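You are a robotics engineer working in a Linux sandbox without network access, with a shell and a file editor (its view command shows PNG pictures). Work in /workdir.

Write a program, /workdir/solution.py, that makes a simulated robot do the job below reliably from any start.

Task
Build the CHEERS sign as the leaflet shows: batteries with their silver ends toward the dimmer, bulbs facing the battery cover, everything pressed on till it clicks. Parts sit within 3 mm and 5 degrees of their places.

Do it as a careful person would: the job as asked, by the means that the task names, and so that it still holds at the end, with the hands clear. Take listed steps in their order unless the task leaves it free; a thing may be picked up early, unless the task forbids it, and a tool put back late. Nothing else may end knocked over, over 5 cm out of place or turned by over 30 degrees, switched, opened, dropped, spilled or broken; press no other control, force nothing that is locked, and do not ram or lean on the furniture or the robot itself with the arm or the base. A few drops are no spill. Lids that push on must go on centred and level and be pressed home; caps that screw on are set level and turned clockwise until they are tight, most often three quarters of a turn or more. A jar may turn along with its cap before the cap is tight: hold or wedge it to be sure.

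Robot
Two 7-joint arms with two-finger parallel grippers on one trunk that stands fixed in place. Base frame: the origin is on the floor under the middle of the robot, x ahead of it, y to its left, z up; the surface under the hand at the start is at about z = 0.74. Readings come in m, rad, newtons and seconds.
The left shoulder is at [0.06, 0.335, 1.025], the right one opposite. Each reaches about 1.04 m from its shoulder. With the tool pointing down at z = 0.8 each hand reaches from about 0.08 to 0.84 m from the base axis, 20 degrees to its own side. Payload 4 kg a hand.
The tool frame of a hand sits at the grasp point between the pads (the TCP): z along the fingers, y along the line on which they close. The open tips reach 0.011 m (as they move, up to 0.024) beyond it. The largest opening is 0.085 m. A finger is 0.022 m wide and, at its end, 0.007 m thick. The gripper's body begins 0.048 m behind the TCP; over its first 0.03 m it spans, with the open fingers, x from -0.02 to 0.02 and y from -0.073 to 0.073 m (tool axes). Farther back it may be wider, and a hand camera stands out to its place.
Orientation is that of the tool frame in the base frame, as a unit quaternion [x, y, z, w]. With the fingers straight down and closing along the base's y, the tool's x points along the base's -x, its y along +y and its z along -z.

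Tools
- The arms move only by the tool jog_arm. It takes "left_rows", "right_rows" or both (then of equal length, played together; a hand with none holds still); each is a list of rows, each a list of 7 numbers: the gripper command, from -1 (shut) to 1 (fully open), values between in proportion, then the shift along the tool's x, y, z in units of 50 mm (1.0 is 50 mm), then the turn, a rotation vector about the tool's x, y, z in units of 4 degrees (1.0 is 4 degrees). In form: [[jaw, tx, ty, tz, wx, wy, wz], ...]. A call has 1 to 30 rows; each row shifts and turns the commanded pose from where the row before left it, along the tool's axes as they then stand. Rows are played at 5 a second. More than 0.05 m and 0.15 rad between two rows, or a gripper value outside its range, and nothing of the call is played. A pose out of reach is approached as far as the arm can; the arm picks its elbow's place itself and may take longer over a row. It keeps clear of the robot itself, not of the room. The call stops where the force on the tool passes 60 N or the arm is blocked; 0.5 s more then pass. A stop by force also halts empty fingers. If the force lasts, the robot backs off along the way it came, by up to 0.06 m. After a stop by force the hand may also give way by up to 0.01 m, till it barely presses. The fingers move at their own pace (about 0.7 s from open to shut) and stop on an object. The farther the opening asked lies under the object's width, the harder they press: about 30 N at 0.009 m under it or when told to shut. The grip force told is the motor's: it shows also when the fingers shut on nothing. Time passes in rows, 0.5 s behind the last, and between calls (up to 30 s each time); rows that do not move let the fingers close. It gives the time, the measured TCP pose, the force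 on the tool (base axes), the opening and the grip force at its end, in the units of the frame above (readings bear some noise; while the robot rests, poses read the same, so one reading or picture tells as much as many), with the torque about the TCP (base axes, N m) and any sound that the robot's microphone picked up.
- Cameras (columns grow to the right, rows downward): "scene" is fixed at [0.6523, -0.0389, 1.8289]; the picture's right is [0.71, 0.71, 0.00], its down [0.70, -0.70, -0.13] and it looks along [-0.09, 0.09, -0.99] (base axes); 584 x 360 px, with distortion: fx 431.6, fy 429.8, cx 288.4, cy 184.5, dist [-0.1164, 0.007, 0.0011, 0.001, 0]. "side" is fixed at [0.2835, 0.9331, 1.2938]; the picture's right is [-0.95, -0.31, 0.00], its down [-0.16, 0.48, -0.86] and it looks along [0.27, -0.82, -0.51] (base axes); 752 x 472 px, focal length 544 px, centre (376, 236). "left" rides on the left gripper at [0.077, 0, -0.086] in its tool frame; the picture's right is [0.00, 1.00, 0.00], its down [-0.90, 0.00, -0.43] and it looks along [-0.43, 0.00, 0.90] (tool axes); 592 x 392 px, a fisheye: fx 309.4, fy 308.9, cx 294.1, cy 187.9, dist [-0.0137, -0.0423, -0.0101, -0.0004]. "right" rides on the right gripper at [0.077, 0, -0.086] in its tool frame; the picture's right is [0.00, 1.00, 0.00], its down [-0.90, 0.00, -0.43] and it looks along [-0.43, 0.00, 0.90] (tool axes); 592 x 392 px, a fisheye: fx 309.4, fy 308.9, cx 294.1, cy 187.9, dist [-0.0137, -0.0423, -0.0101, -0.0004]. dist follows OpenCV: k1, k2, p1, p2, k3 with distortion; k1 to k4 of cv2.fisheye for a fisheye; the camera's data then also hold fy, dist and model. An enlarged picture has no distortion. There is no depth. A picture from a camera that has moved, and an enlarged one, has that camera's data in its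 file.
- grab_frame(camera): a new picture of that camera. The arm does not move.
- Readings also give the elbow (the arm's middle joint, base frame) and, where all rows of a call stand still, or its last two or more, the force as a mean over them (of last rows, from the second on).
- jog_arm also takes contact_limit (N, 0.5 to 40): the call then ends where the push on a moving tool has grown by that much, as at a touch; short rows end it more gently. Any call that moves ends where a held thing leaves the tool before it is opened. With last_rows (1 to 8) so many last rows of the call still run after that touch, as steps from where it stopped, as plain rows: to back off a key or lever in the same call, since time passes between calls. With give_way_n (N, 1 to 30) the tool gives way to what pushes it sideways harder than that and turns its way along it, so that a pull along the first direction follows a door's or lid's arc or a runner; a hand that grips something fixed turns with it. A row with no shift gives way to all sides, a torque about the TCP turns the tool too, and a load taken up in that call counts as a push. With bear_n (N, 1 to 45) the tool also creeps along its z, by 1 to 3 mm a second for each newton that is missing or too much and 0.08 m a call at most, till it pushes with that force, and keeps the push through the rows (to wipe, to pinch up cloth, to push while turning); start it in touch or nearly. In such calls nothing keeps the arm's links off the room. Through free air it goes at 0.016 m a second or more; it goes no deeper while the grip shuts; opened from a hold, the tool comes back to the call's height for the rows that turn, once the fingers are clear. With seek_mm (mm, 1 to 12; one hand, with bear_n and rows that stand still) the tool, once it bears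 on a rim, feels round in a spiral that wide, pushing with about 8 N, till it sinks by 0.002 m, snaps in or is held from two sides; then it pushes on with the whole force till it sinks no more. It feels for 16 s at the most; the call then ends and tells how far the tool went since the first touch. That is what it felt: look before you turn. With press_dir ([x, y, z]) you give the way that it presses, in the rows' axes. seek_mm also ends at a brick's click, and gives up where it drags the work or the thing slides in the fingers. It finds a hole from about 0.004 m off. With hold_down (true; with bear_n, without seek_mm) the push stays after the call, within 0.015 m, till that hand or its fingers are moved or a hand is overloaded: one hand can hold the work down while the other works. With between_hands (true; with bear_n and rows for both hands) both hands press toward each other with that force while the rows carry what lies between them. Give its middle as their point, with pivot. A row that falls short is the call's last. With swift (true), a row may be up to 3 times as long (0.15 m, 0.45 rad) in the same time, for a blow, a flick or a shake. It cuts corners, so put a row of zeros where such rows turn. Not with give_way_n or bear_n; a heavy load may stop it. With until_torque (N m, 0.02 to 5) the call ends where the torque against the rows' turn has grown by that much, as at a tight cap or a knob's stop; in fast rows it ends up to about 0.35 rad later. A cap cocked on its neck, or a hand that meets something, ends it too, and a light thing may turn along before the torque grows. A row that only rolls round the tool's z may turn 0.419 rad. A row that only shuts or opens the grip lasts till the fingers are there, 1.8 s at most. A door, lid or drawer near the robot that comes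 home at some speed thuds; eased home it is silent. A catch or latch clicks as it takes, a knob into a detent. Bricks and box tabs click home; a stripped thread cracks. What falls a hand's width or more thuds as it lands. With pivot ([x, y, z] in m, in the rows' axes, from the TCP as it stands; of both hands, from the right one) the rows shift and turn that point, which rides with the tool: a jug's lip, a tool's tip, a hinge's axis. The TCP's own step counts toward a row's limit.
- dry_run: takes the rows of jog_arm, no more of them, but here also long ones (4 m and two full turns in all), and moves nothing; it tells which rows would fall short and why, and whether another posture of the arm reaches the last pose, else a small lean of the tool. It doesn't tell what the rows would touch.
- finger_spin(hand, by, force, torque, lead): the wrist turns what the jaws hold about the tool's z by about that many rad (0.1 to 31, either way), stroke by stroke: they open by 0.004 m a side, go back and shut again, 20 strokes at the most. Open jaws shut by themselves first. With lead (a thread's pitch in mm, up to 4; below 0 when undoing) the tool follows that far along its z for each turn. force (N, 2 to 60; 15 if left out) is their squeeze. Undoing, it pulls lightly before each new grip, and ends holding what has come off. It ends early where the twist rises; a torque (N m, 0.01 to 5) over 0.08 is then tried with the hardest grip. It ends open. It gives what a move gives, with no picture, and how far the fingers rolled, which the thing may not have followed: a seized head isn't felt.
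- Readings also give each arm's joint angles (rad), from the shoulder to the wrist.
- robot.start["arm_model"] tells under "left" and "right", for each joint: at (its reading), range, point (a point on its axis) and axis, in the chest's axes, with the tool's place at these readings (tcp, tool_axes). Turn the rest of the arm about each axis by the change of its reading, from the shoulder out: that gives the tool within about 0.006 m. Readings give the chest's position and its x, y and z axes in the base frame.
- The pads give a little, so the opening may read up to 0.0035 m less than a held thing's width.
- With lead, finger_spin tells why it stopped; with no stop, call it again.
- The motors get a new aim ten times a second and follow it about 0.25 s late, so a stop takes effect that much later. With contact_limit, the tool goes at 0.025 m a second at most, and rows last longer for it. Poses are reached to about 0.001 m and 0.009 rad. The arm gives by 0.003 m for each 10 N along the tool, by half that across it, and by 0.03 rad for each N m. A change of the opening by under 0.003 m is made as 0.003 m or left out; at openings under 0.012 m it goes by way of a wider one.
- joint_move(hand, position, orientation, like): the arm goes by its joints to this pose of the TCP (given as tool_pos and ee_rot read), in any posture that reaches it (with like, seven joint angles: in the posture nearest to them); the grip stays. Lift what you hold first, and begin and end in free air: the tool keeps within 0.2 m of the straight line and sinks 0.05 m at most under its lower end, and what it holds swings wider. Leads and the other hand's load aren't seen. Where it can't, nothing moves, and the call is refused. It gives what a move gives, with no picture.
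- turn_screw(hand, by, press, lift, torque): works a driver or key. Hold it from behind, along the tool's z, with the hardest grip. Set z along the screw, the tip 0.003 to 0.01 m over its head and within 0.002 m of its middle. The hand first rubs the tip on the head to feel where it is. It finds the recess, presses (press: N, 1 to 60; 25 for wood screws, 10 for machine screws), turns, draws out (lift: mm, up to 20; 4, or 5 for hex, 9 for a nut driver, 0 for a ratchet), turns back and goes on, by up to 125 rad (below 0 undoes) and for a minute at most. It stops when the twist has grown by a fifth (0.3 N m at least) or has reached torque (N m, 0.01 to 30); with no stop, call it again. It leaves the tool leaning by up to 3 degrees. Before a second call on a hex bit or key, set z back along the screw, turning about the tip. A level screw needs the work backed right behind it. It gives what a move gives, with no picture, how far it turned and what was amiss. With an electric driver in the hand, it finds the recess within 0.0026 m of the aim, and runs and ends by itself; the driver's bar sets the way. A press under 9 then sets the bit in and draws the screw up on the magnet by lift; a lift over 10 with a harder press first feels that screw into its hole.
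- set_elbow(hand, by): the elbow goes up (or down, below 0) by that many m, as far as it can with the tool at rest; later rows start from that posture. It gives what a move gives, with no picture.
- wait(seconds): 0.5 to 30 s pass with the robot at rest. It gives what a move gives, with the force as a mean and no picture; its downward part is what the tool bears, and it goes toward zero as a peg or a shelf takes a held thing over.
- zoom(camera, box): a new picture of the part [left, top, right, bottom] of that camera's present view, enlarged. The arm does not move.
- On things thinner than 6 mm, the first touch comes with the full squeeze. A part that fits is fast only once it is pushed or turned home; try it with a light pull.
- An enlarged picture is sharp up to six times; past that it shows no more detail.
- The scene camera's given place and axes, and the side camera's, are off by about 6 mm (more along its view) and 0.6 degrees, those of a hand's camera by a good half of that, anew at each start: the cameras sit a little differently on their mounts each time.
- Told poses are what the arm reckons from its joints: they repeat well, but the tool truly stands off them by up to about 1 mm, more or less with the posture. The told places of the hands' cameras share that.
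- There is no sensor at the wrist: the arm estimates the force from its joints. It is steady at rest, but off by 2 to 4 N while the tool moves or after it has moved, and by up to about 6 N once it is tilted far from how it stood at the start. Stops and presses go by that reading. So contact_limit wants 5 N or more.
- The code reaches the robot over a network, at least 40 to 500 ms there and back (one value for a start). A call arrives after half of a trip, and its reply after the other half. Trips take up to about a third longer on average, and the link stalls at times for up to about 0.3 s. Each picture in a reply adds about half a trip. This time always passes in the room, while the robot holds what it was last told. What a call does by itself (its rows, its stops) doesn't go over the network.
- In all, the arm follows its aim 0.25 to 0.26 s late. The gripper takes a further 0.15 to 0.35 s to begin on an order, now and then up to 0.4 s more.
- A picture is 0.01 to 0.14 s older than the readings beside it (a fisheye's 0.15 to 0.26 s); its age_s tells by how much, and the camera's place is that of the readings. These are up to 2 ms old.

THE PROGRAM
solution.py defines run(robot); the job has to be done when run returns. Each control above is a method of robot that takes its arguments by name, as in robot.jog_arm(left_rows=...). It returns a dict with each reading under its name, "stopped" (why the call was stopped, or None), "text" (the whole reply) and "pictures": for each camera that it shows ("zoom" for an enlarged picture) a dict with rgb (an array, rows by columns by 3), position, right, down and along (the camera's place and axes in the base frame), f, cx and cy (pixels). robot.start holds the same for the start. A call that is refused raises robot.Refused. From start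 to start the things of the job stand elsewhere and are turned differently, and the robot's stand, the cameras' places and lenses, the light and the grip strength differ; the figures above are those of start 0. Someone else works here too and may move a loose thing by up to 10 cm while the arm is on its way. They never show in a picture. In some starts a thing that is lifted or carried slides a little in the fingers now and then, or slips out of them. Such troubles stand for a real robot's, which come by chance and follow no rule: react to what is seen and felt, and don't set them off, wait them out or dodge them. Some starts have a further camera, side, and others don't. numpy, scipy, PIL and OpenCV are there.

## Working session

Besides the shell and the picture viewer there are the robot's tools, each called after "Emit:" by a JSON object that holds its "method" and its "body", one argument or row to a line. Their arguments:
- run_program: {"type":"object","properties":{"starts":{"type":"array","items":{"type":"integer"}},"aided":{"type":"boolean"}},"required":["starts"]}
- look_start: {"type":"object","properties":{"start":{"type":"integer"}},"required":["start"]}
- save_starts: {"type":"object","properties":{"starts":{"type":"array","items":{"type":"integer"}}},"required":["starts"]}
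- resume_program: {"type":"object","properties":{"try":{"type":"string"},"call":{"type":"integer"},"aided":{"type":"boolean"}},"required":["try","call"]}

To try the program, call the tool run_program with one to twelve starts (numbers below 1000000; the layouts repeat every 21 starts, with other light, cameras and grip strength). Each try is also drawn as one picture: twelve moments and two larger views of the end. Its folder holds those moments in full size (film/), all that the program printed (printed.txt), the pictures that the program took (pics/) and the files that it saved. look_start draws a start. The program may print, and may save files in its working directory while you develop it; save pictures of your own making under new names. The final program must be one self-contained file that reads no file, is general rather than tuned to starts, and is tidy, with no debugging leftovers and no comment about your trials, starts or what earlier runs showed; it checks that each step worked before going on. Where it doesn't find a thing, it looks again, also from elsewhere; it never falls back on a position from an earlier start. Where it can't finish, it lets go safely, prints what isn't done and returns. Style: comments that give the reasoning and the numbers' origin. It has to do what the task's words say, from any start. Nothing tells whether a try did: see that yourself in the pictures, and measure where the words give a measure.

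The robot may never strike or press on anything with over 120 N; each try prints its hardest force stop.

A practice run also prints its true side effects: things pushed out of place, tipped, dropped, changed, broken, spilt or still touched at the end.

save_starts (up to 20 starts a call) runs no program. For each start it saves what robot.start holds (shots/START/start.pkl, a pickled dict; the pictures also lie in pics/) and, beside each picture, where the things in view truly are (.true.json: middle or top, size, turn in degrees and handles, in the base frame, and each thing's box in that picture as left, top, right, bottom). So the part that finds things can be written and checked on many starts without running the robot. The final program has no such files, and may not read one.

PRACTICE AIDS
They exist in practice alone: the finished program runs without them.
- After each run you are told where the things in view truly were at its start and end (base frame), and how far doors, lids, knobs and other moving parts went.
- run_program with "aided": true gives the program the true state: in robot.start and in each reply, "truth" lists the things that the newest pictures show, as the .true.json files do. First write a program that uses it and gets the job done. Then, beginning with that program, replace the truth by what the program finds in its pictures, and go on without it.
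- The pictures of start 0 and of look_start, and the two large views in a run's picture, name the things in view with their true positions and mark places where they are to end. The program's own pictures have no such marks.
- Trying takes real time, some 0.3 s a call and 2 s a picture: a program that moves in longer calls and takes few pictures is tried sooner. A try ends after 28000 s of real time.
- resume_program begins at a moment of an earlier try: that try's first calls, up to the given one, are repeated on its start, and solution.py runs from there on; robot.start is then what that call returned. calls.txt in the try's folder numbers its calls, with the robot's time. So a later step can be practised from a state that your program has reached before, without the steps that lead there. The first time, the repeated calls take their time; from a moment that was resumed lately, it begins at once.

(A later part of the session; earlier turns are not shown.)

```bash
cd /workdir && cat src/p1_geometry.py src/p2_shapes.py src/p5_arm.py
```

```text
import itertools
import re
from collections import Counter
from contextlib import contextmanager, suppress
from dataclasses import dataclass, replace
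from functools import lru_cache

import cv2
import numpy as np
from scipy.spatial.transform import Rotation

# ------------------------------------------------------------------------------------------
# Poses. Lengths are in mm throughout, and a pose is a 4 x 4 matrix.
# ------------------------------------------------------------------------------------------

TABLE_Z = 740.0   # from the task; the base's height is measured again in the pictures
inv = np.linalg.inv


def shift(x=0.0, y=0.0, z=0.0):
    pose = np.eye(4)
    pose[:3, 3] = x, y, z
    return pose


def spin(axis, angle):
    """Rotation matrices about one coordinate axis, for an array of angles in rad."""
    i, j = (axis + 1) % 3, (axis + 2) % 3
    matrix = np.zeros(np.shape(angle) + (3, 3))
    matrix[..., axis, axis] = 1
    matrix[..., i, i] = matrix[..., j, j] = np.cos(angle)
    matrix[..., j, i] = np.sin(angle)
    matrix[..., i, j] = -np.sin(angle)
    return matrix


def turn(axis, degrees):
    pose = np.eye(4)
    pose[:3, :3] = spin("xyz".index(axis), np.radians(degrees))
    return pose


def twist(step):
    """The pose for three shifts in mm and a rotation vector in degrees."""
    pose = shift(*step[:3])
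    pose[:3, :3] = Rotation.from_rotvec(step[3:], degrees=True).as_matrix()
    return pose


def untwist(pose):
    return np.r_[pose[:3, 3], Rotation.from_matrix(pose[:3, :3]).as_rotvec(degrees=True)]


def carry(pose, points):
    """Points moved by one pose, or by each of a stack of poses."""
    return points @ np.swapaxes(pose[..., :3, :3], -1, -2) + pose[..., None, :3, 3]


def raised(pose, height):
    return shift(z=height) @ pose


def norm(vectors):
    return np.linalg.norm(vectors, axis=-1)


def angle(first, second):
    """Degrees between two unit vectors."""
    return np.degrees(np.arccos(np.clip(np.dot(first, second), -1, 1)))


def slant(tool):
    """Degrees between straight down and a tool's fingers, or a camera's line of sight."""
    return angle(tool[:3, 2], (0, 0, -1))


def heading(vector):
    return np.degrees(np.arctan2(vector[1], vector[0]))


DOWN = turn("y", 180)   # fingers straight down, closing along y, camera on the -x side


# ------------------------------------------------------------------------------------------
# The kit and the gripper. A shape is a list of convex solids (colour, corner points), listed
# from low z to high z. All sizes were measured in calibrated close-ups.
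# ------------------------------------------------------------------------------------------

TABLE, YELLOW, GREEN, BLUE, BLACK, BROWN, CREAM, GREY, TAN, BRASS, UNKNOWN = range(11)


def block(xs, ys, zs):
    return np.array(list(itertools.product(xs, ys, zs)), float)


def bevelled(xs, ys, zs, bevel):
    inner = [(low + bevel, high - bevel) for low, high in (xs, ys, zs)]
    return np.vstack([block(xs, *inner[1:]), block(inner[0], ys, inner[2]), block(*inner[:2], zs)])


def arc(x, y, radius, first, last, steps):
    angles = np.radians(np.linspace(first, last, steps + 1))
    return list(zip(x + radius * np.cos(angles), y + radius * np.sin(angles)))


def prism(outline, axis, ends):
    return np.vstack([np.insert(np.array(outline, float), axis, end, axis=1) for end in ends])


def rod(axis, middle, radius, ends, steps=24):
    return prism(arc(*middle, radius, 0, 360, steps)[1:], axis, ends)


def skin(xs, ys, zs, spacing):
    """Points all over the faces of a box, for collision tests."""
    axes = [np.linspace(a, b, int(np.ceil(abs(b - a) / spacing)) + 1) for a, b in (xs, ys, zs)]
    points = np.stack(np.meshgrid(*axes), -1).reshape(-1, 3)
    return points[((points == points.min(0)) | (points == points.max(0))).any(1)]


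BODY = (-8.2, 8.2)   # a figure's front and back


def strokes(*paths):
    """A letter's body: mitred strokes, 12 wide, along paths of (x, z)."""
    solids = []
    for path in map(np.array, paths):
        along = np.diff(path, axis=0) / norm(np.diff(path, axis=0))[:, None]
        across = np.vstack([along[0], along, along[-1]]) @ [[0, 1], [-1, 0]]
        mitre = across[:-1] + across[1:]
        mitre *= 12 / norm(mitre)[:, None] ** 2
        for i in range(len(path) - 1):
            quad = np.vstack([path[i:i + 2] + mitre[i:i + 2], path[i:i + 2] - mitre[i:i + 2]])
            solids.append((YELLOW, prism(quad, 1, BODY)))
    return solids


# A figure stands on its foot at z = 0 and has its bulbs on the -y face.
FOOT = [(BLACK, bevelled((-23.5, 23.5), (-11.5, 11.5), (0, 14), 0.3))]
LEAVES = ((-12, 44), (12, 44), (0, 62))
FIGURES = {
    "C": strokes([(20, 70), *arc(-3, 57, 13, 90, 180, 3), *arc(-3, 33, 13, 180, 270, 3), (20, 20)]),
    "H": strokes([(-16, 14), (-16, 76)], [(16, 14), (16, 76)], [(-16, 45), (16, 45)]),
    "E": strokes([(20, 70), (-15, 70), (-15, 20), (20, 20)], [(-15, 45), (14, 45)]),
    "R": strokes([(-16, 14), (-16, 70), *arc(2, 57, 13, 90, -90, 5), (-16, 44)],
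                 [(2, 44), (16, 22), (16, 14)]),
    "S": strokes([(19, 70), *arc(-3, 57.5, 12.5, 90, 270, 5), *arc(3, 32.5, 12.5, 90, -90, 5),
                  (-19, 20)]),
    "shamrock": [(GREEN, block((-4.5, 4.5), BODY, (14, 54))),
                 (GREEN, block((-7, 7), BODY, (42, 55))),
                 *[(GREEN, rod(1, leaf, 10.5, BODY, 16)) for leaf in LEAVES]],
}

# The base: x runs toward the dimmer, y from the battery holders to the figures' sockets.
BASE_TOP = 26.0
SOCKETS = [(54 * (i - 3.5), 27) for i in range(8)]
HOLDERS = [(-43 + 58 * i, -24) for i in (-1, 0, 1)]
DIMMER = (130, -24)


def base_solids():
    solids = [(BROWN, bevelled((-225, 225), (-50, 50), (0, BASE_TOP), 1.0)),
              (BRASS, rod(2, DIMMER, 20.1, (26, 26.05), 48))]
    for x, y in SOCKETS:
        solids.append((BLACK, block((x - 24.5, x + 24.5), (y - 12.5, y + 12.5), (26, 26.05))))
        solids += [(UNKNOWN, rod(2, (x + side, y), 2.3, (26, 36), 6)) for side in (-9.5, 9.5)]
    for x, y in HOLDERS:
        solids.append((BLACK, block((x - 29, x + 29), (y - 11.5, y + 11.5), (26, 30))))
        for end in (-1, 1):
            solids.append((BLACK, block((x + 26 * end, x + 29 * end), (y - 11.5, y + 11.5), (30, 45))))
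            solids += [(BLACK, block((x + 14 * end, x + 26 * end), (y + 7.5 * side, y + 11 * side),
                                     (30, 41))) for side in (-1, 1)]
    return solids + [(UNKNOWN, rod(2, DIMMER, 3, (26, 37), 12))]


# The knob is cream all over, but only its faces that look up are lighter than the table.
KNOB = rod(2, (0, 0), 11.2, (0, 17.2))
KNOB_FACES = [KNOB[:24], KNOB[24:], *[KNOB[[i, (i + 1) % 24, i + 24, (i + 1) % 24 + 24]] for i in range(24)]]

SHAPES = {
    **{name: FOOT + body for name, body in FIGURES.items()},
    "battery": [(BLUE, rod(2, (0, 0), 7, (-24.7, 11))), (GREY, rod(2, (0, 0), 7, (11, 24)))],
    "cover": [(BLACK, bevelled((-92, 92), (-15.5, 15.5), (0, 23), 0.4))],
    "knob": [(GREY, KNOB), *[(CREAM, face) for face in KNOB_FACES]],
    "base": base_solids(),
    "rest": [(TAN, block((-125, 125), (-10.5, 10.5), (0, 6)))],
    # An A3 board that leans back by 27 degrees, in strips so that a relief can follow its slope.
    "leaflet": [(UNKNOWN, carry(turn("x", -27), block((-215, 215), (-3, 6), (z, z + 30))))
                for z in range(0, 300, 30)],
}
CORNERS = {kind: np.vstack([points for _, points in solids]) for kind, solids in SHAPES.items()}
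BOUNDS = {kind: np.c_[points.min(0), points.max(0)] for kind, points in CORNERS.items()}
LENGTHS = {kind: np.ptp(bounds, axis=1).max() for kind, bounds in BOUNDS.items()}


def lying(kind, *turns):
    """Poses in which a thing rests on the plane z = 0, with its middle over the origin."""
    poses = [pose @ shift(*-BOUNDS[kind].mean(1)) for pose in turns]
    return [raised(pose, -carry(pose, CORNERS[kind])[:, 2].min()) for pose in poses]


# A figure lies at 92 degrees, not 90, because its foot is thicker than its body.
UPRIGHT = np.eye(4)
RESTS = {
    **{kind: lying(kind, UPRIGHT, turn("x", 92), turn("x", -92), turn("y", 91), turn("y", -91))
       for kind in FIGURES},
    "battery": lying("battery", turn("y", 90)),
    "knob": lying("knob", UPRIGHT, turn("y", 90)),
    **{kind: lying(kind, UPRIGHT) for kind in ("cover", "base", "rest")},
}
# Degrees after which a thing that is turned about its z looks, and fits, the same again.
SYMMETRY = {"knob": 15, "cover": 180, "rest": 180}
# Reversed like this, a thing has the same outline, but its silver end, hole or bulbs change sides.
REVERSALS = {"battery": shift(z=-13.7) @ turn("x", 180), "knob": shift(z=17.2) @ turn("y", 180),
             "H": turn("z", 180), "shamrock": turn("z", 180)}
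BULB_LINES = {"H": [(x, z) for x in (-16, 16) for z in range(20, 71, 2)],
              "shamrock": [(x + dx, z + dz) for x, z in LEAVES for dx in (-3, 0, 3) for dz in (-3, 0, 3)]}


def attitudes(kind):
    """Turns that bring any side of a thing to the top, 22.5 degrees apart."""
    round_ = kind in ("battery", "knob")
    return [turn("y", tilt) @ turn("z", roll) for tilt in np.linspace(0, 180, 9) for roll in np.linspace(
        0, 360, 1 if round_ else 1 + int(15 * np.sin(np.radians(tilt))), endpoint=False)]


def twins(kind):
    return [turn("z", yaw) for yaw in range(0, 360, SYMMETRY.get(kind, 360))]


@dataclass(eq=False)
class Thing:
    kind: str
    pose: np.ndarray
    seat: np.ndarray = None   # once it is fitted: its pose in the base's frame
    match: float = 1          # how well the last picture bore it out
    sided: float = 0          # how firmly pictures have told which way round it is
    examined: bool = False    # as it lies now, it has been measured from several sides
    askew: bool = False       # and was found to lean on something, or to lie on top of it

    @property
    def middle(self):
        return carry(self.pose, BOUNDS[self.kind].mean(1))[0]

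    @property
    def bottom(self):
        return carry(self.pose, CORNERS[self.kind])[:, 2].min()


def fingertip(opening):
    """How far the tips reach past the TCP: the fingers swing on links 59.3 long."""
    return np.sqrt(59.3 ** 2 - (opening / 2 - 5) ** 2) - 35


def finger_boxes(opening, tip):
    """Pads and their backing, as (xs, ys, zs) in the tool's frame."""
    return [((-11, 11), (side * (opening / 2 + inner), side * (opening / 2 + outer)), zs)
            for side in (-1, 1)
            for inner, outer, zs in ((0, 7.5, (tip - 38, tip)), (7.5, 13.5, (tip - 45, tip - 6)))]


def hand_boxes(opening, tip):
    """The rest of the gripper: knuckles, palm, wrist, camera, and the boxes on the wrist."""
    knuckles = [((-18, 18), (side * min(opening / 2, 22), side * (opening / 2 + 32)), (-95, tip - 42))
                for side in (-1, 1)]
    return knuckles + [((-20, 20), (-42, 42), (-95, -48)), ((-40, 40), (-40, 40), (-200, -92)),
                       ((63, 99), (-15, 15), (-118, -82)), ((-57, -35), (-16, 16), (-124, -84)),
                       ((35, 80), (-45, 45), (-165, -140))]


# ------------------------------------------------------------------------------------------
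# An arm: its geometry, and the robot's controls in terms of poses.
# ------------------------------------------------------------------------------------------

class Setback(Exception):
    """A step did not work; the job looks again and plans anew."""


class Impasse(Exception):
    """Nothing is left to try."""


@dataclass
class Mount:
    pose: np.ndarray   # a camera's, in the tool's frame


class Arm:
    # The left arm as robot.start["arm_model"] describes it; the right arm is its mirror image.
    SHOULDER = np.array([60.0, 330.0, 1025.0])
    UPPER_ARM = np.array([0.0, 11.8, 420.8])
    FOREARM = np.array([0.0, -13.0, 314.3])
    HAND = 309.5
    # The joints' ranges, less 0.2 rad for jog_arm to work in. The elbow (4th) and the wrist
    # (6th) also stay a little bent, since a straight one can't follow a line.
    LOWEST = np.array([-2.85, -2.0, -2.85, 0.35, -2.85, 0.3, -2.85])
    HIGHEST = np.array([2.85, 2.0, 2.85, 2.33, 2.85, 1.88, 2.85])
    SWIVELS = np.linspace(-1.2, 1.2, 13)   # the third joint's angles that are tried

    def __init__(self, robot, side):
        self.robot, self.side = robot, side
        self.mirror = np.diag([1.0, 1.0 if side == "left" else -1.0, 1.0, 1.0])
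        self.shoulder = self.mirror[:3, :3] @ self.SHOULDER
        self.opening = 85.0    # as last asked for
        self.clicked = False   # whether a click has been heard since this was last cleared
        self.note(robot.start)
        picture = robot.start["pictures"][side]
        camera = shift(*1000 * np.array(picture["position"]))
        axes = np.c_[picture["right"], picture["down"], picture["along"]]
        camera[:3, :3] = Rotation.from_matrix(axes).as_matrix()   # told in few digits, so made square
        self.mount = Mount(inv(self.pose) @ camera)

    def note(self, reply):
        self.pose = shift(*1000 * np.array(reply[f"{self.side}_tool_pos"]))
        self.pose[:3, :3] = Rotation.from_quat(reply[f"{self.side}_ee_rot"]).as_matrix()
        self.joints = np.array(reply[f"{self.side}_joint angles"])
        self.width = 1000 * reply[f"{self.side}_width"]
        self.clicked |= bool(re.search(r"^heard.*(snap|click)", reply.get("text", ""), re.MULTILINE))
        return reply

    def chain(self, joints):
        """For rows of joint angles: the tool's poses, and ten points along the arm's links."""
        q = np.atleast_2d(joints).T
        upper = spin(2, -q[0]) @ spin(1, q[1])
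        lower = upper @ spin(2, q[2]) @ spin(1, q[3])
        tools = np.tile(np.eye(4), (q.shape[1], 1, 1))
        tools[:, :3, :3] = lower @ spin(2, q[4]) @ spin(1, q[5]) @ spin(2, q[6] + np.pi)
        links = np.stack([upper @ self.UPPER_ARM, lower @ self.FOREARM, self.HAND * tools[:, :3, 2]], 1)
        points = self.SHOULDER + np.clip(np.arange(10)[:, None] / 3 - np.arange(3), 0, 1) @ links
        tools[:, :3, 3] = points[:, -1]
        return self.mirror @ tools @ self.mirror, points @ self.mirror[:3, :3]

    def postures(self, tool):
        """Joint angles that give a tool pose, a row for each of SWIVELS; nan where none do."""
        tool, q3 = self.mirror @ tool @ self.mirror, self.SWIVELS
        wrist = tool[:3, 3] - self.HAND * tool[:3, 2] - self.SHOULDER
        (_, a1, l1), (_, a2, l2) = self.UPPER_ARM, self.FOREARM
        # The wrist's distance fixes the elbow, its height the second joint, its bearing the first.
        straight, aside = 2 * l1 * l2, 2 * a1 * l2 * np.sin(q3)
        rest = wrist @ wrist - a1 ** 2 - a2 ** 2 - l1 ** 2 - l2 ** 2 - 2 * a1 * a2 * np.cos(q3)
        with np.errstate(invalid="ignore"):
            q4 = np.arctan2(aside, straight) + np.arccos(rest / np.hypot(straight, aside))
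            elbow = spin(2, q3) @ spin(1, q4)
            span = elbow @ self.FOREARM + self.UPPER_ARM
            q2 = np.arccos(wrist[2] / np.hypot(span[:, 0], span[:, 2])) - np.arctan2(span[:, 0], span[:, 2])
        span = np.einsum("nij,nj->ni", spin(1, q2), span)
        q1 = np.arctan2(span[:, 1], span[:, 0]) - np.arctan2(wrist[1], wrist[0])
        hand = np.swapaxes(spin(2, -q1) @ spin(1, q2) @ elbow, 1, 2) @ tool[:3, :3]
        joints = np.c_[q1, q2, q3, q4, np.arctan2(hand[:, 1, 2], hand[:, 0, 2]),
                       np.arccos(np.clip(hand[:, 2, 2], -1, 1)), np.arctan2(-hand[:, 2, 1], hand[:, 2, 0])]
        joints[~((joints > self.LOWEST) & (joints < self.HIGHEST)).all(1)] = np.nan
        return joints

    def solids(self, whole):
        """What of this arm can block a camera's view: the fingers alone, or all of it."""
        tip = fingertip(self.width)
        boxes = finger_boxes(self.width, tip) + hand_boxes(self.width, tip)[:None if whole else 3]
        solids = [carry(self.pose, block(*box)) for box in boxes]
        if whole:
            points, cube = self.chain(self.joints)[1][0], block(*[(-60, 60)] * 3)
            solids += [np.vstack([a + cube, b + cube]) for a, b in zip(points[:8], points[1:9])]
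        return solids

    def play(self, steps, **options):
        """Rows from steps of three shifts in mm and a turn in degrees, in the tool's axes."""
        rows = [[self.opening / 42.5 - 1, *np.divide(step, (50, 50, 50, 4, 4, 4))] for step in steps]
        return self.note(self.robot.jog_arm(**{f"{self.side}_rows": np.array(rows).tolist()}, **options))

    def jog(self, goal, stride=20.0, **options):
        """Go straight to a pose, from the measured one, in rows of about stride mm."""
        way = untwist(inv(self.pose) @ goal)
        count = int(np.clip(np.ceil(max(norm(way[:3]) / stride, norm(way[3:]) / 5)), 1, 30))
        turned = Rotation.from_rotvec(np.outer(np.arange(count) / -count, way[3:]), degrees=True)
        return self.play(np.c_[turned.apply(way[:3]), np.tile(way[3:], (count, 1))] / count, **options)

    def swing(self, joints):
        """Go to a posture by turning all joints evenly. With a load, joint_move refuses some long
        ways but takes their halves."""
        tool = self.chain(joints)[0][0]
        try:
            return self.note(self.robot.joint_move(
                hand=self.side, position=(tool[:3, 3] / 1000).tolist(),
                orientation=Rotation.from_matrix(tool[:3, :3]).as_quat().tolist(), like=joints.tolist()))
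        except self.robot.Refused:
            if abs(joints - self.joints).max() < 0.3:
                raise
        reply = self.swing((self.joints + joints) / 2)
        return reply if reply["stopped"] else self.swing(joints)

    def set_opening(self, opening):
        self.opening = float(np.clip(opening, 0, 85))
        self.play([np.zeros(6)])

    def press(self, force, **options):
        """Push straight down for 2 s."""
        self.play(np.zeros((10, 6)), bear_n=force, press_dir=(-self.pose[2, :3]).tolist(), **options)
```

```bash
cd /workdir && cat src/z_dev.py lg.py dev.py ed.py build.sh sv2.py
```

```text
# ======================= development only =======================
import pickle, time, traceback, functools
np.set_printoptions(precision=1, suppress=True, linewidth=200)
DEV = {"n": 0, "t": 0, "truth": None, "job": None}
NAME={'battery':'battery','battery cover':'cover','dimmer knob':'knob','shamrock':'shamrock','sign base':'base','cell rest':'rest','leaflet':'leaflet'}
def desc(t):
    up = t.pose[2, :3]
    yaw = heading(t.pose[:3, 2] if t.kind == 'battery' else t.pose[:3, 0])
    return "%s %s yaw %.1f up %s" % (t.kind, t.middle, yaw, np.array2string(up, precision=2))
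LOG = open("log.txt", "w"); _print = print
def log(*a): _print("[%6.1f]" % DEV["t"], *a, flush=True, file=LOG)
def print(*a): log("!!", *a); _print("[%.0f]" % DEV["t"], *a)
class Spy:
    def __init__(s, r): s.r = r; s.start = r.start; s.Refused = r.Refused
    def __getattr__(s, name):
        f = getattr(s.r, name)
        def g(**kw):
            try: o = f(**kw)
            except s.Refused as e: log("      ~ refused", name, str(e)[:100]); raise
            DEV["t"] = o.get("time_s", DEV["t"])
            if name == "zoom": DEV["pic"] = o["pictures"]["zoom"]; DEV["truth"] = o.get("truth")
            extra = [l.replace("the force on the tool changed by as much as was asked","touch").replace("; the commanded pose now lies on the row's line, as far along as the tool got","")[:170] for l in o["text"].split("\n") if l and not l.startswith(("left_", "right_", "chest", "time_s", "left joints", "right joints")) and name != "zoom" and not l.startswith("truth")]
            if extra and name != "wait": log("      ~", name, {k: v for k, v in kw.items() if k in ("contact_limit", "bear_n", "seek_mm")}, " / ".join(extra))
            return o
        return g
def wrap(cls, name):
    def deco(h):
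        f = getattr(cls, name)
        setattr(cls, name, lambda *a, **k: h(f, *a, **k))
    return deco
@wrap(Job, "picture")
def _(f, job, arm):
    v = f(job, arm); DEV["n"] += 1; v.n = DEV["n"]
    g = job.held
    ok, jpg = cv2.imencode(".png", DEV["pic"]["rgb"])
    pickle.dump(dict(pic={**DEV["pic"], "rgb": None}, png=jpg, mount=arm.mount.pose, side=arm.side, tool=arm.pose, width=arm.width,
                     blinds=arm.solids(False) + job.planner.other(arm).solids(True), truth=DEV["truth"],
                     things=[(t.kind, t.pose, t.seat) for t in job.table.things],
                     held=g and (job.table.things.index(g.thing), g.grip, PINCHES[g.thing.kind][0].middle if g.pinch not in PINCHES[g.thing.kind] else g.pinch.middle)), open("v%03d.pkl" % v.n, "wb"))
    return v
@wrap(Table, "update")
def _(f, tb, v):
    before = {t: t.pose for t in tb.things}; t0 = time.process_time()
    f(tb, v)
    for t in before:
        if t not in tb.things: log("   v%d  - lost" % v.n, desc(t))
        elif t.seat is None and t.kind != 'base' and norm(t.middle - Thing(t.kind, before[t]).middle) > 3: log("   v%d  * moved" % v.n, desc(t), t.middle - Thing(t.kind, before[t]).middle)
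    for t in tb.things:
        if t not in before: log("   v%d  + new" % v.n, desc(t), "%.2f %.2f" % v.judge(t, tb.things))
@wrap(Table, "follow_base")
def _(f, tb, v):
    b = tb.base.pose; r = f(tb, v); d = untwist(inv(b) @ tb.base.pose); j = v.judge(tb.base, tb.things)
    if not r or norm(d[:2]) > 2.5 or (j[0] > 0.08 and j[1] < 0.7): log("   v%d  base" % v.n, r, d, "%.2f %.2f" % j)
    return r
@wrap(Job, "calibrate")
def _(f, job, arm):
    f(job, arm); log("calibrated", arm.side, np.array2string(untwist(inv(shift(77,0,-86)@turn('y',-25.45)@turn('z',90))@arm.mount.pose), precision=2), desc(job.table.base))
@wrap(Job, "find_leaflet")
def _(f, job):
    f(job); t = job.table.things[-1]; log("leaflet", t.pose[:3, 3], heading(t.pose[:3, 0]))
@wrap(Job, "measure_grip")
def _(f, job, v):
    g = job.held; m = np.array(g.pinch.middle, float); a = g.grip
    f(job, v)
    log("   v%d  grip" % v.n, carry(g.grip, m)[0], "d", carry(g.grip, m)[0] - carry(a, m)[0], untwist(g.grip @ inv(a))[3:], "%.2f %.2f" % v.judge(g.thing, job.table.things), "w %.1f" % g.arm.width, "" if g.trusted else "UNTRUSTED")
@wrap(Job, "take")
def _(f, job, g):
    log("TAKE", g.arm.side, desc(g.thing), "pinch", PINCHES[g.thing.kind].index(g.pinch), "slant %.0f lean %.0f open %.0f" % (slant(g.tool), np.degrees(np.arcsin(g.tool[2, 1])), g.opening))
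    f(job, g)
@wrap(Job, "set_down")
def _(f, job, m):
    log(" PUT", desc(Thing(m.grasp.thing.kind, m.target))); f(job, m)
@wrap(Job, "fit")
def _(f, job, m, seat):
    log(" FIT", m.grasp.thing.kind); f(job, m, seat)
@wrap(Job, "lower")
def _(f, job, arm, goal, *a):
    r = f(job, arm, goal, *a); log("      lower h %.1f" % r, arm.clicked, "err", (arm.pose - goal)[:2, 3], untwist(arm.pose @ inv(goal))[3:]); DEV["goal"] = goal; return r
@wrap(Arm, "press")
def _(f, arm, force, **k):
    r = f(arm, force, **k); log("      press", force, k, arm.clicked, (arm.pose - DEV["goal"])[:3, 3]); return r
@wrap(Job, "confirm")
def _(f, job, t, arm):
    n = DEV["n"]; f(job, t, arm); log("   confirmed", t.kind, "after", DEV["n"] - n)
    truth(t)
@wrap(Job, "identify")
def _(f, job, t):
    log("IDENTIFY", desc(t)); f(job, t)
@wrap(Job, "search")
def _(f, job, k, r, d):
    log("SEARCH", k, r); x = f(job, k, r, d); log("   search ->", x); return x
@wrap(Job, "examine")
def _(f, job, k, p):
    log("EXAMINE", k, p, "from v%d" % (DEV["n"] + 1)); f(job, k, p)
    for t in job.table.loose():
        if t.examined and norm(t.middle - p) < 90:
            log("   ->", desc(t), "%.2f" % t.match, "askew", t.askew); truth(t)
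def truth(t):
    if DEV["truth"]:
        T = DEV["truth"]; T = T["things"] if isinstance(T, dict) else T
        T = [x for x in T if (NAME.get(x["name"]) or x["name"][0].upper()) == t.kind]
        if T: c = min(T, key=lambda x: norm(np.array(x["centre"]) * 1000 - t.middle)); log("   truth", c["name"], c["centre"], c["yaw"], c.get("tilt"), "mine", t.middle, "%.0f" % angle(t.pose[:3, 2], (0, 0, 1)))
_run = run
def run(robot):
    try: _run(Spy(robot))
    except Exception: traceback.print_exc(file=__import__("sys").stdout)
    print("END pictures", DEV["n"])
import sys,re,glob
# compact log: python lg.py RUN [t0 t1] [all]
for d in sorted(glob.glob(f'runs/{sys.argv[1]}*')):
    print('==',d); t0,t1=(float(sys.argv[2]),float(sys.argv[3])) if len(sys.argv)>3 else (0,1e9)
    for l in open(d+'/log.txt'):
        m=re.match(r'\[\s*([\d.]+)\]',l)
        if not m or not t0<=float(m[1])<=t1: continue
        if 'all' not in sys.argv:
            if re.search(r'confirmed \w+ after 1$|truth|touch$|heard: snap$|FIT|calibrated|leaflet \[',l.strip()): continue
            m=re.search(r'lower h (\S+) \w+ err \[\s*(\S+)\s+(\S+?)\s*\]',l)
            if m and abs(float(m[2]))<1.6 and abs(float(m[3]))<1.6 and float(m[1])<6.5: continue
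            m=re.search(r'press 25 \{\} True \[\s*(\S+)\s+(\S+)',l)
            if m and abs(float(m[1]))<2 and abs(float(m[2]))<2: continue
            m=re.search(r'grip .* d \[(.*?)\] \[(.*?)\] (\S+) (\S+)',l)
            if m and max(abs(float(x)) for x in m[1].split())<1.6 and max(abs(float(x)) for x in m[2].split())<2.5 and float(m[4])>.55: continue
            m=re.search(r'base True \[(.*?)\] (\S+) (\S+)',l)
            if m and max(abs(float(x)) for x in m[1].split())<4.5 and float(m[3])>.58: continue
            m=re.search(r'\+ new .* (\S+)$',l)
            if m and float(m[1])>.8 and int(re.search(r'v(\d+)',l)[1])<=16: continue
            if 'short' in sys.argv and (re.search(r'TAKE .* pinch [01] slant \d+ lean -?0 open (28|45|36|61|32)',l) or 'PUT' in l): continue
        l=re.sub(r' +',' ',l.strip()).replace('up [ 0. 1. -0.03]','down').replace('up [-0. 1. -0.03]','down').replace('up [0. 0. 1.]','std').replace('up [-1. 0. 0.]','').replace('up [-1. 0. -0.]','')
        print(l[:170])
import pickle, json, time, sys, glob
exec(''.join(open(f).read() for f in sorted(glob.glob('src/p[1-9]_*.py'))))
np.set_printoptions(precision=2,suppress=True,linewidth=170)
NAME={'battery':'battery','battery cover':'cover','dimmer knob':'knob','shamrock':'shamrock','sign base':'base','cell rest':'rest','leaflet':'leaflet'}
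def tthing(t):
    n=NAME.get(t['name']) or t['name'][0].upper()
    T=shift(*np.array(t['centre'])*1000)@turn('z',t['yaw'])
    if n=='leaflet': return Thing(n,shift(t['centre'][0]*1000,t['centre'][1]*1000,740)@turn('z',t['yaw'])@shift(y=-96))
    if n in FIGURES and t['tilt']>45: T=T@turn('x',t['tilt'])
    if n=='battery': T=T@turn('y',90)
    else: T=T@shift(z=-t['size'][2]*500)
    if n=='base': T[2,3]=740
    return Thing(n,T)
def overlay(view,things,scale=1):
    im=np.clip(view.rgb*190,0,255).astype(np.uint8)[:,:,::-1].copy()
    im=cv2.resize(im,None,fx=scale,fy=scale,interpolation=cv2.INTER_CUBIC)
    d=view.drawing(things)
    for m,col in((view.blind,(255,0,255)),(d[0]==UNKNOWN,(255,128,0))):
        cs,_=cv2.findContours(m.astype(np.uint8),cv2.RETR_LIST,cv2.CHAIN_APPROX_NONE)
        cv2.drawContours(im,[c*scale for c in cs],-1,col,1)
    for t in things:
        P,N,C=view.rim(t,things,d); px=view.pixels(P,t.pose); e=view.edges(px,N,C,3)
        for p,x in zip(px,e): cv2.circle(im,tuple(np.round((p+.5)*scale-.5).astype(int).tolist()),1 if scale>1 else 0,(0,255,0) if abs(x)<1.5 else (0,0,255),-1)
    return im
PAL=np.array([(200,200,200),(0,220,255),(0,170,0),(255,60,0),(0,0,0),(30,70,120),(255,255,255),(130,130,130),(140,190,230),(0,150,200),(255,0,255)],np.uint8)
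def blinds_for(T,w): return [carry(T,block(*b)) for b in finger_boxes(w,fingertip(w))+hand_boxes(w,fingertip(w))[:3]]
def loadv(run,n):
    d=pickle.load(open(glob.glob(f'runs/{run}*/v{n:03d}.pkl')[0],'rb'))
    pic=dict(d['pic']); pic['rgb']=cv2.imdecode(d['png'],cv2.IMREAD_COLOR)
    v=View(pic,d['tool'],Mount(d['mount'] if abs(d['mount'][0,3])>40 else NOM@d['mount']),d['blinds']); v.raw=pic['rgb']; v.d=d; v.n=n
    v.things=[Thing(*t) for t in d['things']]
    return v
def desc(t):
    up = t.pose[2, :3]
    yaw = heading(t.pose[:3, 2] if t.kind == 'battery' else t.pose[:3, 0])
    return "%s %s yaw %.1f up %s" % (t.kind, t.middle, yaw, np.array2string(up, precision=2))
def grid(ims,cols,out,width=None):
    if width: ims=[cv2.resize(i,(width,int(width*i.shape[0]/i.shape[1])),interpolation=cv2.INTER_AREA) for i in ims]
    while len(ims)%cols: ims=ims+[np.zeros_like(ims[0])]
    cv2.imwrite(out,np.vstack([np.hstack(ims[i:i+cols]) for i in range(0,len(ims),cols)]))
def load008(s,ns=range(1,17)):
    M=pickle.load(open('mounts008.pkl','rb'))[s]; mounts={k:Mount(NOM@p) for k,p in M.items()}; vs=[]
    for n in ns:
        d=pickle.load(open(f'runs/008_start{s}/v{n:03d}.pkl','rb'))
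        pic=dict(d['pic']); pic['rgb']=cv2.imdecode(d['png'],cv2.IMREAD_COLOR)
        v=View(pic,d['tool'],mounts[d['side']],d['blinds']); v.raw=pic['rgb']; v.d=d; v.n=n; vs.append(v)
    return vs,[Thing(*t) for t in d['things']]
ST=[1,2,3,4,6,7,8,9,10,11,12]
CN='TABLE YELLOW GREEN BLUE BLACK BROWN CREAM GREY TAN BRASS UNKNOWN'.split()
NOM=shift(77,0,-86)@turn('y',-25.45)@turn('z',90)
def sub(f,a,b,n=1):
    s=open(f).read(); assert s.count(a)>=1,(f,a); assert n==0 or s.count(a)==n,(f,a,s.count(a)); open(f,'w').write(s.replace(a,b))
def between(f,a,b,new):
    s=open(f).read(); assert s.count(a)==1,(f,a,s.count(a)); i=s.index(a); j=s.index(b,i+1) if b else len(s); open(f,'w').write(s[:i]+new+s[j:])
P1,P2,P3,P4,P5,P6,P7,DV='src/p1_geometry.py src/p2_shapes.py src/p3_vision.py src/p4_table.py src/p5_arm.py src/p6_planner.py src/p7_job.py src/z_dev.py'.split()
cd /workdir; if [ "$1" = final ]; then cat src/p[0-9]_*.py > solution.py; else cat src/p[0-9]_*.py src/z_dev.py > solution.py; fi; python -c "import ast;ast.parse(open('solution.py').read())"; wc -l solution.py
# python sv2.py run:n run:n ...  -> overlay and colour classes side by side
from dev import *
ims=[]
for a in sys.argv[1:]:
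    run,n=a.split(':'); v=loadv(run,int(n)); th=v.things
    if v.d['held']: i,g,m=v.d['held']; th[i].pose=v.d['tool']@g
    im=overlay(v,th,1); cv2.putText(im,a,(5,25),0,.7,(0,255,255),2); ims+=[im,PAL[v.colours]]
grid(ims,4,'v/a.png',450)
```

```bash
cd /workdir && export OMP_NUM_THREADS=1 && python lg.py 021_start55 | cut -c1-160 | head -150
```

```text
== runs/021_start55
[ 123.6] v12 + new H [532.2 546.4 750.6] yaw -63.5 down 1.00 0.76
[ 123.6] v12 + new knob [860. 401.4 751.2] yaw 172.3  0.85 0.62
[ 148.9] v15 - lost knob [860. 401.4 751.2] yaw 172.3 
[ 157.8] TAKE left battery [692.1 -11.9 747. ] yaw -75.5  pinch 0 slant 8 lean -0 open 28
[ 204.1] lower h 8.1 False err [0.2 0.3] [-0.3 -0. 0.2]
[ 213.0] TAKE left battery [790.4 150.3 747. ] yaw -132.8  pinch 0 slant 16 lean 0 open 28
[ 236.7] PUT battery [406. 200.3 747. ] yaw -60.0 
[ 243.9] v22 grip [-2.5 -0.2 25. ] d [-2.7 -0.2 3.5] [ 0. -0. -0.] 0.42 0.72 w 13.9
[ 257.0] TAKE left battery [406. 200.3 747. ] yaw -60.0  pinch 0 slant 0 lean 0 open 28
[ 262.6] v23 * moved battery [408.9 198.1 747. ] yaw -59.4  [ 3. -2.2 0. ]
[ 279.8] ~ joint_move {} stopped (left hand): the held thing left the tool; the commanded pose is now the measured one
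[ 281.8] !! Setback: the battery has slipped out of the fingers
[ 281.8] SEARCH battery 2
[ 287.5] v24 + new battery [477.3 218.4 747. ] yaw -74.3  1.00 0.93
[ 287.5] search -> True
[ 287.5] TAKE right battery [746.5 -18.9 747. ] yaw -118.5  pinch 0 slant 16 lean 0 open 28
[ 314.3] ~ jog_arm {} stopped in row 6 (right hand): the held thing left the tool; the commanded pose is now the measured one
[ 316.1] !! Setback: the battery has slipped out of the fingers
[ 316.1] SEARCH battery 2
[ 321.1] v26 * moved cover [710.6 131.7 751.5] yaw 91.7 std [ 1.5 -3. 0. ]
[ 321.1] v26 + new battery [731.5 -12.9 747. ] yaw -117.8  1.00 0.96
[ 321.1] search -> True
[ 321.1] TAKE right battery [731.5 -12.9 747. ] yaw -117.8  pinch 0 slant 8 lean 0 open 28
[ 369.8] TAKE left battery [477.3 217.8 747. ] yaw -74.8  pinch 1 slant 6 lean -6 open 24
[ 400.3] PUT battery [405.9 201. 747. ] yaw -60.0 
[ 402.8] ~ joint_move {} stopped (left hand): the held thing left the tool; the commanded pose is now the measured one
[ 404.9] !! Setback: the battery has slipped out of the fingers
[ 404.9] SEARCH battery 2
[ 409.6] v32 + new battery [406.5 201. 747. ] yaw -60.2  1.00 0.94
[ 409.6] search -> True
[ 409.6] TAKE left battery [406.5 201. 747. ] yaw -60.2  pinch 0 slant 0 lean 0 open 28
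[ 459.7] TAKE left cover [710.6 131.7 751.5] yaw 91.7 std pinch 0 slant 0 lean 0 open 45
[ 467.4] v37 * moved cover [709.4 135.4 751.5] yaw 92.3 std [-1.1 3.7 0. ]
[ 487.6] v38 grip [-0.8 -0. 21.2] d [ 0.6 -0. 2.1] [0. 0. 0.1] 0.81 1.00 w 31.2
[ 508.9] TAKE right knob [ 664.7 -108.5 748.6] yaw 10.6 std pinch 0 slant 0 lean 0 open 36
[ 522.9] v41 - lost knob [ 664.7 -108.5 748.6] yaw 10.6 std
[ 522.9] v41 + new knob [678.6 -47.9 748.6] yaw -6.6 std 1.00 0.97
[ 522.9] !! Setback: the knob is not where it was
[ 522.9] TAKE right knob [678.6 -47.9 748.6] yaw -6.6 std pinch 0 slant 0 lean 0 open 36
[ 560.1] lower h 15.8 False err [-0.2 -0.2] [-0.1 0.1 -0.1]
[ 567.3] ~ jog_arm {'bear_n': 25, 'seek_mm': 3} the right tool went since the first touch: [0.002, 0.0005, -0.013] / stopped in row 10 (right hand): it sank and
[ 567.3] press 25 {'seek_mm': 3} False [2.6 1. 1.9]
[ 570.3] press 25 {} False [ 7.3 2.1 -1.5]
[ 592.5] ~ jog_arm {'bear_n': 25, 'seek_mm': 4} the right tool went since the first touch: [0.0002, 0.0096, -0.0018]
[ 592.5] press 25 {'seek_mm': 4} False [ 0.5 9.5 -1.6]
[ 595.4] press 30 {} False [ 2. 10.6 -2.7]
[ 616.2] ~ jog_arm {'bear_n': 25, 'seek_mm': 5} the right tool went since the first touch: [0.0119, -0.0014, 0.0]
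[ 616.2] press 25 {'seek_mm': 5} False [11.9 -1.4 -2.7]
[ 619.1] press 35 {} False [11.9 -1.5 -2.8]
[ 621.0] !! Setback: the knob does not click home
[ 622.6] PUT knob [374.1 80.5 748.6] yaw -150.0 std
[ 640.2] IDENTIFY knob [374.1 80.5 748.6] yaw -150.0 std
[ 653.9] v48 - lost knob [388.3 89.1 748.6] yaw -152.7 std
[ 653.9] v48 + new knob [388.3 89.4 748.6] yaw 8.8 std 1.00 0.83
[ 653.9] TAKE right knob [388.3 89.4 748.6] yaw 8.8 std pinch 0 slant 0 lean 0 open 32
[ 670.6] EXAMINE knob [386.1 89.1 748.6] from v50
[ 681.6] v50 - lost knob [386.1 89.1 748.6] yaw 5.7 std
[ 681.6] v50 + new knob [388.4 86.3 751.2] yaw 116.1  0.92 0.77
[ 693.2] v51 * moved knob [384.7 89.7 751.2] yaw 120.0  [-3.7 3.4 0. ]
[ 700.9] -> knob [387.9 89.4 751.2] yaw -150.7  0.83 askew False
[ 700.9] TAKE right knob [387.9 89.4 751.2] yaw -150.7  pinch 2 slant 8 lean 0 open 36
[ 730.7] PUT knob [374.6 40.1 751.2] yaw -120.0 
[ 750.5] TAKE right knob [374.6 40.1 751.2] yaw -120.0  pinch 2 slant 33 lean 0 open 36
[ 762.2] EXAMINE knob [373.5 40.8 751.2] from v56
[ 797.4] -> knob [373.6 41.5 751.2] yaw 154.0  0.72 askew False
[ 797.4] TAKE left knob [373.6 41.5 751.2] yaw 154.0  pinch 0 slant 0 lean 0 open 36
[ 825.7] !! Setback: the fingers did not close on the knob as they should
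[ 827.4] SEARCH knob 2
[ 837.5] EXAMINE knob [373.6 41.5 751.2] from v61
[ 870.1] v63 - lost knob [373.3 41.1 751.2] yaw 158.4 
[ 870.1] v63 + new knob [373.3 41.3 751.2] yaw 63.8  1.00 0.71
[ 870.1] -> knob [373.5 41.8 751.2] yaw 62.3  0.66 askew False
[ 870.1] search -> True
[ 870.1] TAKE left knob [373.5 41.8 751.2] yaw 62.3  pinch 0 slant 0 lean 0 open 36
[ 902.8] PUT knob [375.5 40.1 751.2] yaw 90.0 
[ 921.1] TAKE left knob [375.5 40.1 751.2] yaw 90.0  pinch 2 slant 33 lean 0 open 36
[ 930.5] v66 - lost knob [375.5 40.1 751.2] yaw 90.0 
[ 930.5] v66 + new knob [496.4 -30. 751.2] yaw 33.2  0.92 0.71
[ 930.5] !! Setback: the knob is not where it was
[ 930.5] TAKE left knob [496.4 -30. 751.2] yaw 33.2  pinch 1 slant 0 lean 0 open 36
[ 944.4] v67 - lost knob [496.4 -30. 751.2] yaw 33.2 
[ 944.4] !! Setback: the knob is not where it was
[ 944.4] SEARCH knob 2
[ 956.0] EXAMINE knob [559.1 -68.3 766. ] from v69
[ 984.1] EXAMINE knob [475.7 -2.5 766. ] from v72
[1010.7] v73 + new knob [375.5 39.6 751.2] yaw 177.1  1.00 0.78
[1020.7] search -> True
[1020.7] TAKE left knob [375.5 39.6 751.2] yaw 177.1  pinch 0 slant 0 lean 0 open 36
[1038.6] EXAMINE knob [376.4 37.5 751.2] from v76
[1068.8] v78 - lost knob [375.8 39.4 751.2] yaw -178.1 
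[1068.8] v78 + new knob [374.1 38.6 751.2] yaw 91.0  1.00 0.92
[1068.8] -> knob [374.5 37.8 751.2] yaw 92.0  0.84 askew False
[1068.8] TAKE left knob [374.5 37.8 751.2] yaw 92.0  pinch 2 slant 42 lean 0 open 36
[1109.3] PUT knob [375.1 40.1 748.6] yaw -90.0 std
[1109.3] ~ refused joint_move it found no way there; nothing moved
[1136.7] IDENTIFY knob [375.1 40.1 748.6] yaw -90.0 std
[1147.3] TAKE left knob [375.6 40.7 748.6] yaw -92.4 std pinch 0 slant 0 lean 0 open 36
[1194.7] TAKE right shamrock [ 514.5 -106.7 750.7] yaw -60.6 down pinch 1 slant 33 lean 0 open 61
[1224.3] PUT shamrock [342.8 159.7 776.2] yaw 180.0 std
[1252.4] TAKE left shamrock [342.8 159.7 776.2] yaw 180.0 std pinch 0 slant 0 lean 0 open 32
[1312.8] TAKE right C [ 378.8 -196.2 750.6] yaw -16.3 down pinch 1 slant 0 lean 0 open 61
[1340.5] PUT C [343.9 119. 750.6] yaw 120.0 down
[1362.6] TAKE left C [343.9 119. 750.6] yaw 120.0 down pinch 1 slant 33 lean 0 open 61
[1392.1] PUT C [403.9 239. 778. ] yaw 150.0 std
[1418.9] TAKE left C [403.9 239. 778. ] yaw 150.0 std pinch 0 slant 0 lean 0 open 32
[1480.2] TAKE left H [533. 547.3 750.6] yaw -63.4 down pinch 1 slant 33 lean 0 open 61
[1509.7] PUT H [404.3 359.3 778. ] yaw 0.0 std
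[1511.8] ~ refused joint_move it found no way there; nothing moved
[1547.5] TAKE left H [404.3 359.3 778. ] yaw 0.0 std pinch 0 slant 0 lean 0 open 32
[1611.7] TAKE left E [431.1 74.1 750.6] yaw -153.3 down pinch 1 slant 33 lean 0 open 61
[1638.9] PUT E [404.2 159.4 778. ] yaw -150.0 std
[1667.0] TAKE left E [404.2 159.4 778. ] yaw -150.0 std pinch 0 slant 0 lean 0 open 32
[1695.4] ~ joint_move {} stopped (left hand): the held thing left the tool; the commanded pose is now the measured one
[1697.5] !! Setback: the E has slipped out of the fingers
[1697.5] SEARCH E 2
[1703.6] v109 + new E [466.8 197. 763.1] yaw 50.0 up [ 1. 0. -0.02] 1.00 0.77
[1703.6] search -> True
[1703.6] TAKE left E [671.3 437.8 750.6] yaw 148.3 down pinch 1 slant 0 lean 0 open 61
[1730.0] PUT E [345. 238.1 750.6] yaw 180.0 down
[1754.2] TAKE left E [345. 238.1 750.6] yaw 180.0 down pinch 1 slant 42 lean 0 open 61
[1779.2] PUT E [375. 238.1 778. ] yaw 150.0 std
[1792.5] v113 grip [-0.8 1.2 21.8] d [-1. 1.2 3.3] [ 0.1 0.3 -0. ] 0.75 0.81 w 46.8
[1806.2] TAKE left E [375. 238.1 778. ] yaw 150.0 std pinch 0 slant 0 lean 0 open 32
[1821.3] v114 * moved E [470.9 195.3 763.1] yaw 51.1 up [ 1. 0. -0.02] [ 4.1 -1.8 0. ]
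[1844.3] v115 * moved E [467.1 195.8 763.1] yaw 52.2 up [ 1. 0. -0.02] [-3.7 0.6 0. ]
[1856.5] v116 * moved E [464.1 191.5 763.1] yaw 52.5 up [ 1. 0. -0.02] [-3. -4.3 0. ]
[1869.8] TAKE left E [465.7 193.8 763.1] yaw 52.5 up [ 1. 0. -0.02] pinch 0 slant 0 lean 0 open 22
[1888.7] v118 - lost E [471.4 199.6 763.1] yaw 51.2 up [ 1. 0. -0.02]
[1888.7] v118 + new E [471.6 199.8 763.1] yaw -128.8 up [-1. 0. -0.02] 0.97 0.86
[1888.7] !! Setback: the E lies otherwise than was thought
[1888.7] SEARCH E 4
[1920.2] v122 * moved E [468.9 196.2 763.1] yaw -128.8 up [-1. 0. -0.02] [-2.7 -3.6 0. ]
[1936.3] search -> True
[1936.3] TAKE left E [468.9 196.2 763.1] yaw -128.8 up [-1. 0. -0.02] pinch 0 slant 0 lean 0 open 22
[1959.2] !! Setback: the E lies otherwise than was thought
[1959.2] SEARCH E 4
[1987.1] search -> True
[1987.1] TAKE left E [468.8 195.7 763.1] yaw -128.8 up [-1. 0. -0.02] pinch 0 slant 16 lean 0 open 22
[2030.9] PUT E [405.2 199.4 763.1] yaw -120.0 up [-1. 0. -0.02]
[2034.7] v129 grip [-1.6 -1.2 17.2] d [-1.3 -1.2 -0. ] [-0.1 -0. -0.1] 0.50 0.50 w 17.5 UNTRUSTED
[2048.2] TAKE left E [405.2 199.4 763.1] yaw -120.0 up [-1. 0. -0.02] pinch 0 slant 33 lean 0 open 32
[2059.1] v130 * moved E [411.3 210.4 763.1] yaw -119.3 up [-1. 0. -0.02] [ 6.1 10.9 0. ]
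[2059.1] !! Setback: the E is not where it was
[2059.1] TAKE left E [411.3 210.4 763.1] yaw -119.3 up [-1. 0. -0.02] pinch 0 slant 33 lean 0 open 32
[2072.5] v131 base True [0. 0. 0. 0. 0. 0.] 0.14 0.25
[2086.8] PUT E [406.4 200.2 778. ] yaw 120.0 std
[2097.5] v132 grip [-2.2 1.3 20.2] d [-2.1 1.3 5.7] [ 0. 0.2 -0.1] 0.38 0.91 w 17.5
[2110.8] IDENTIFY E [406.4 200.2 778. ] yaw 120.0 std
[2126.9] TAKE left E [407. 199.8 778. ] yaw 120.2 std pinch 0 slant 0 lean 0 open 32
```

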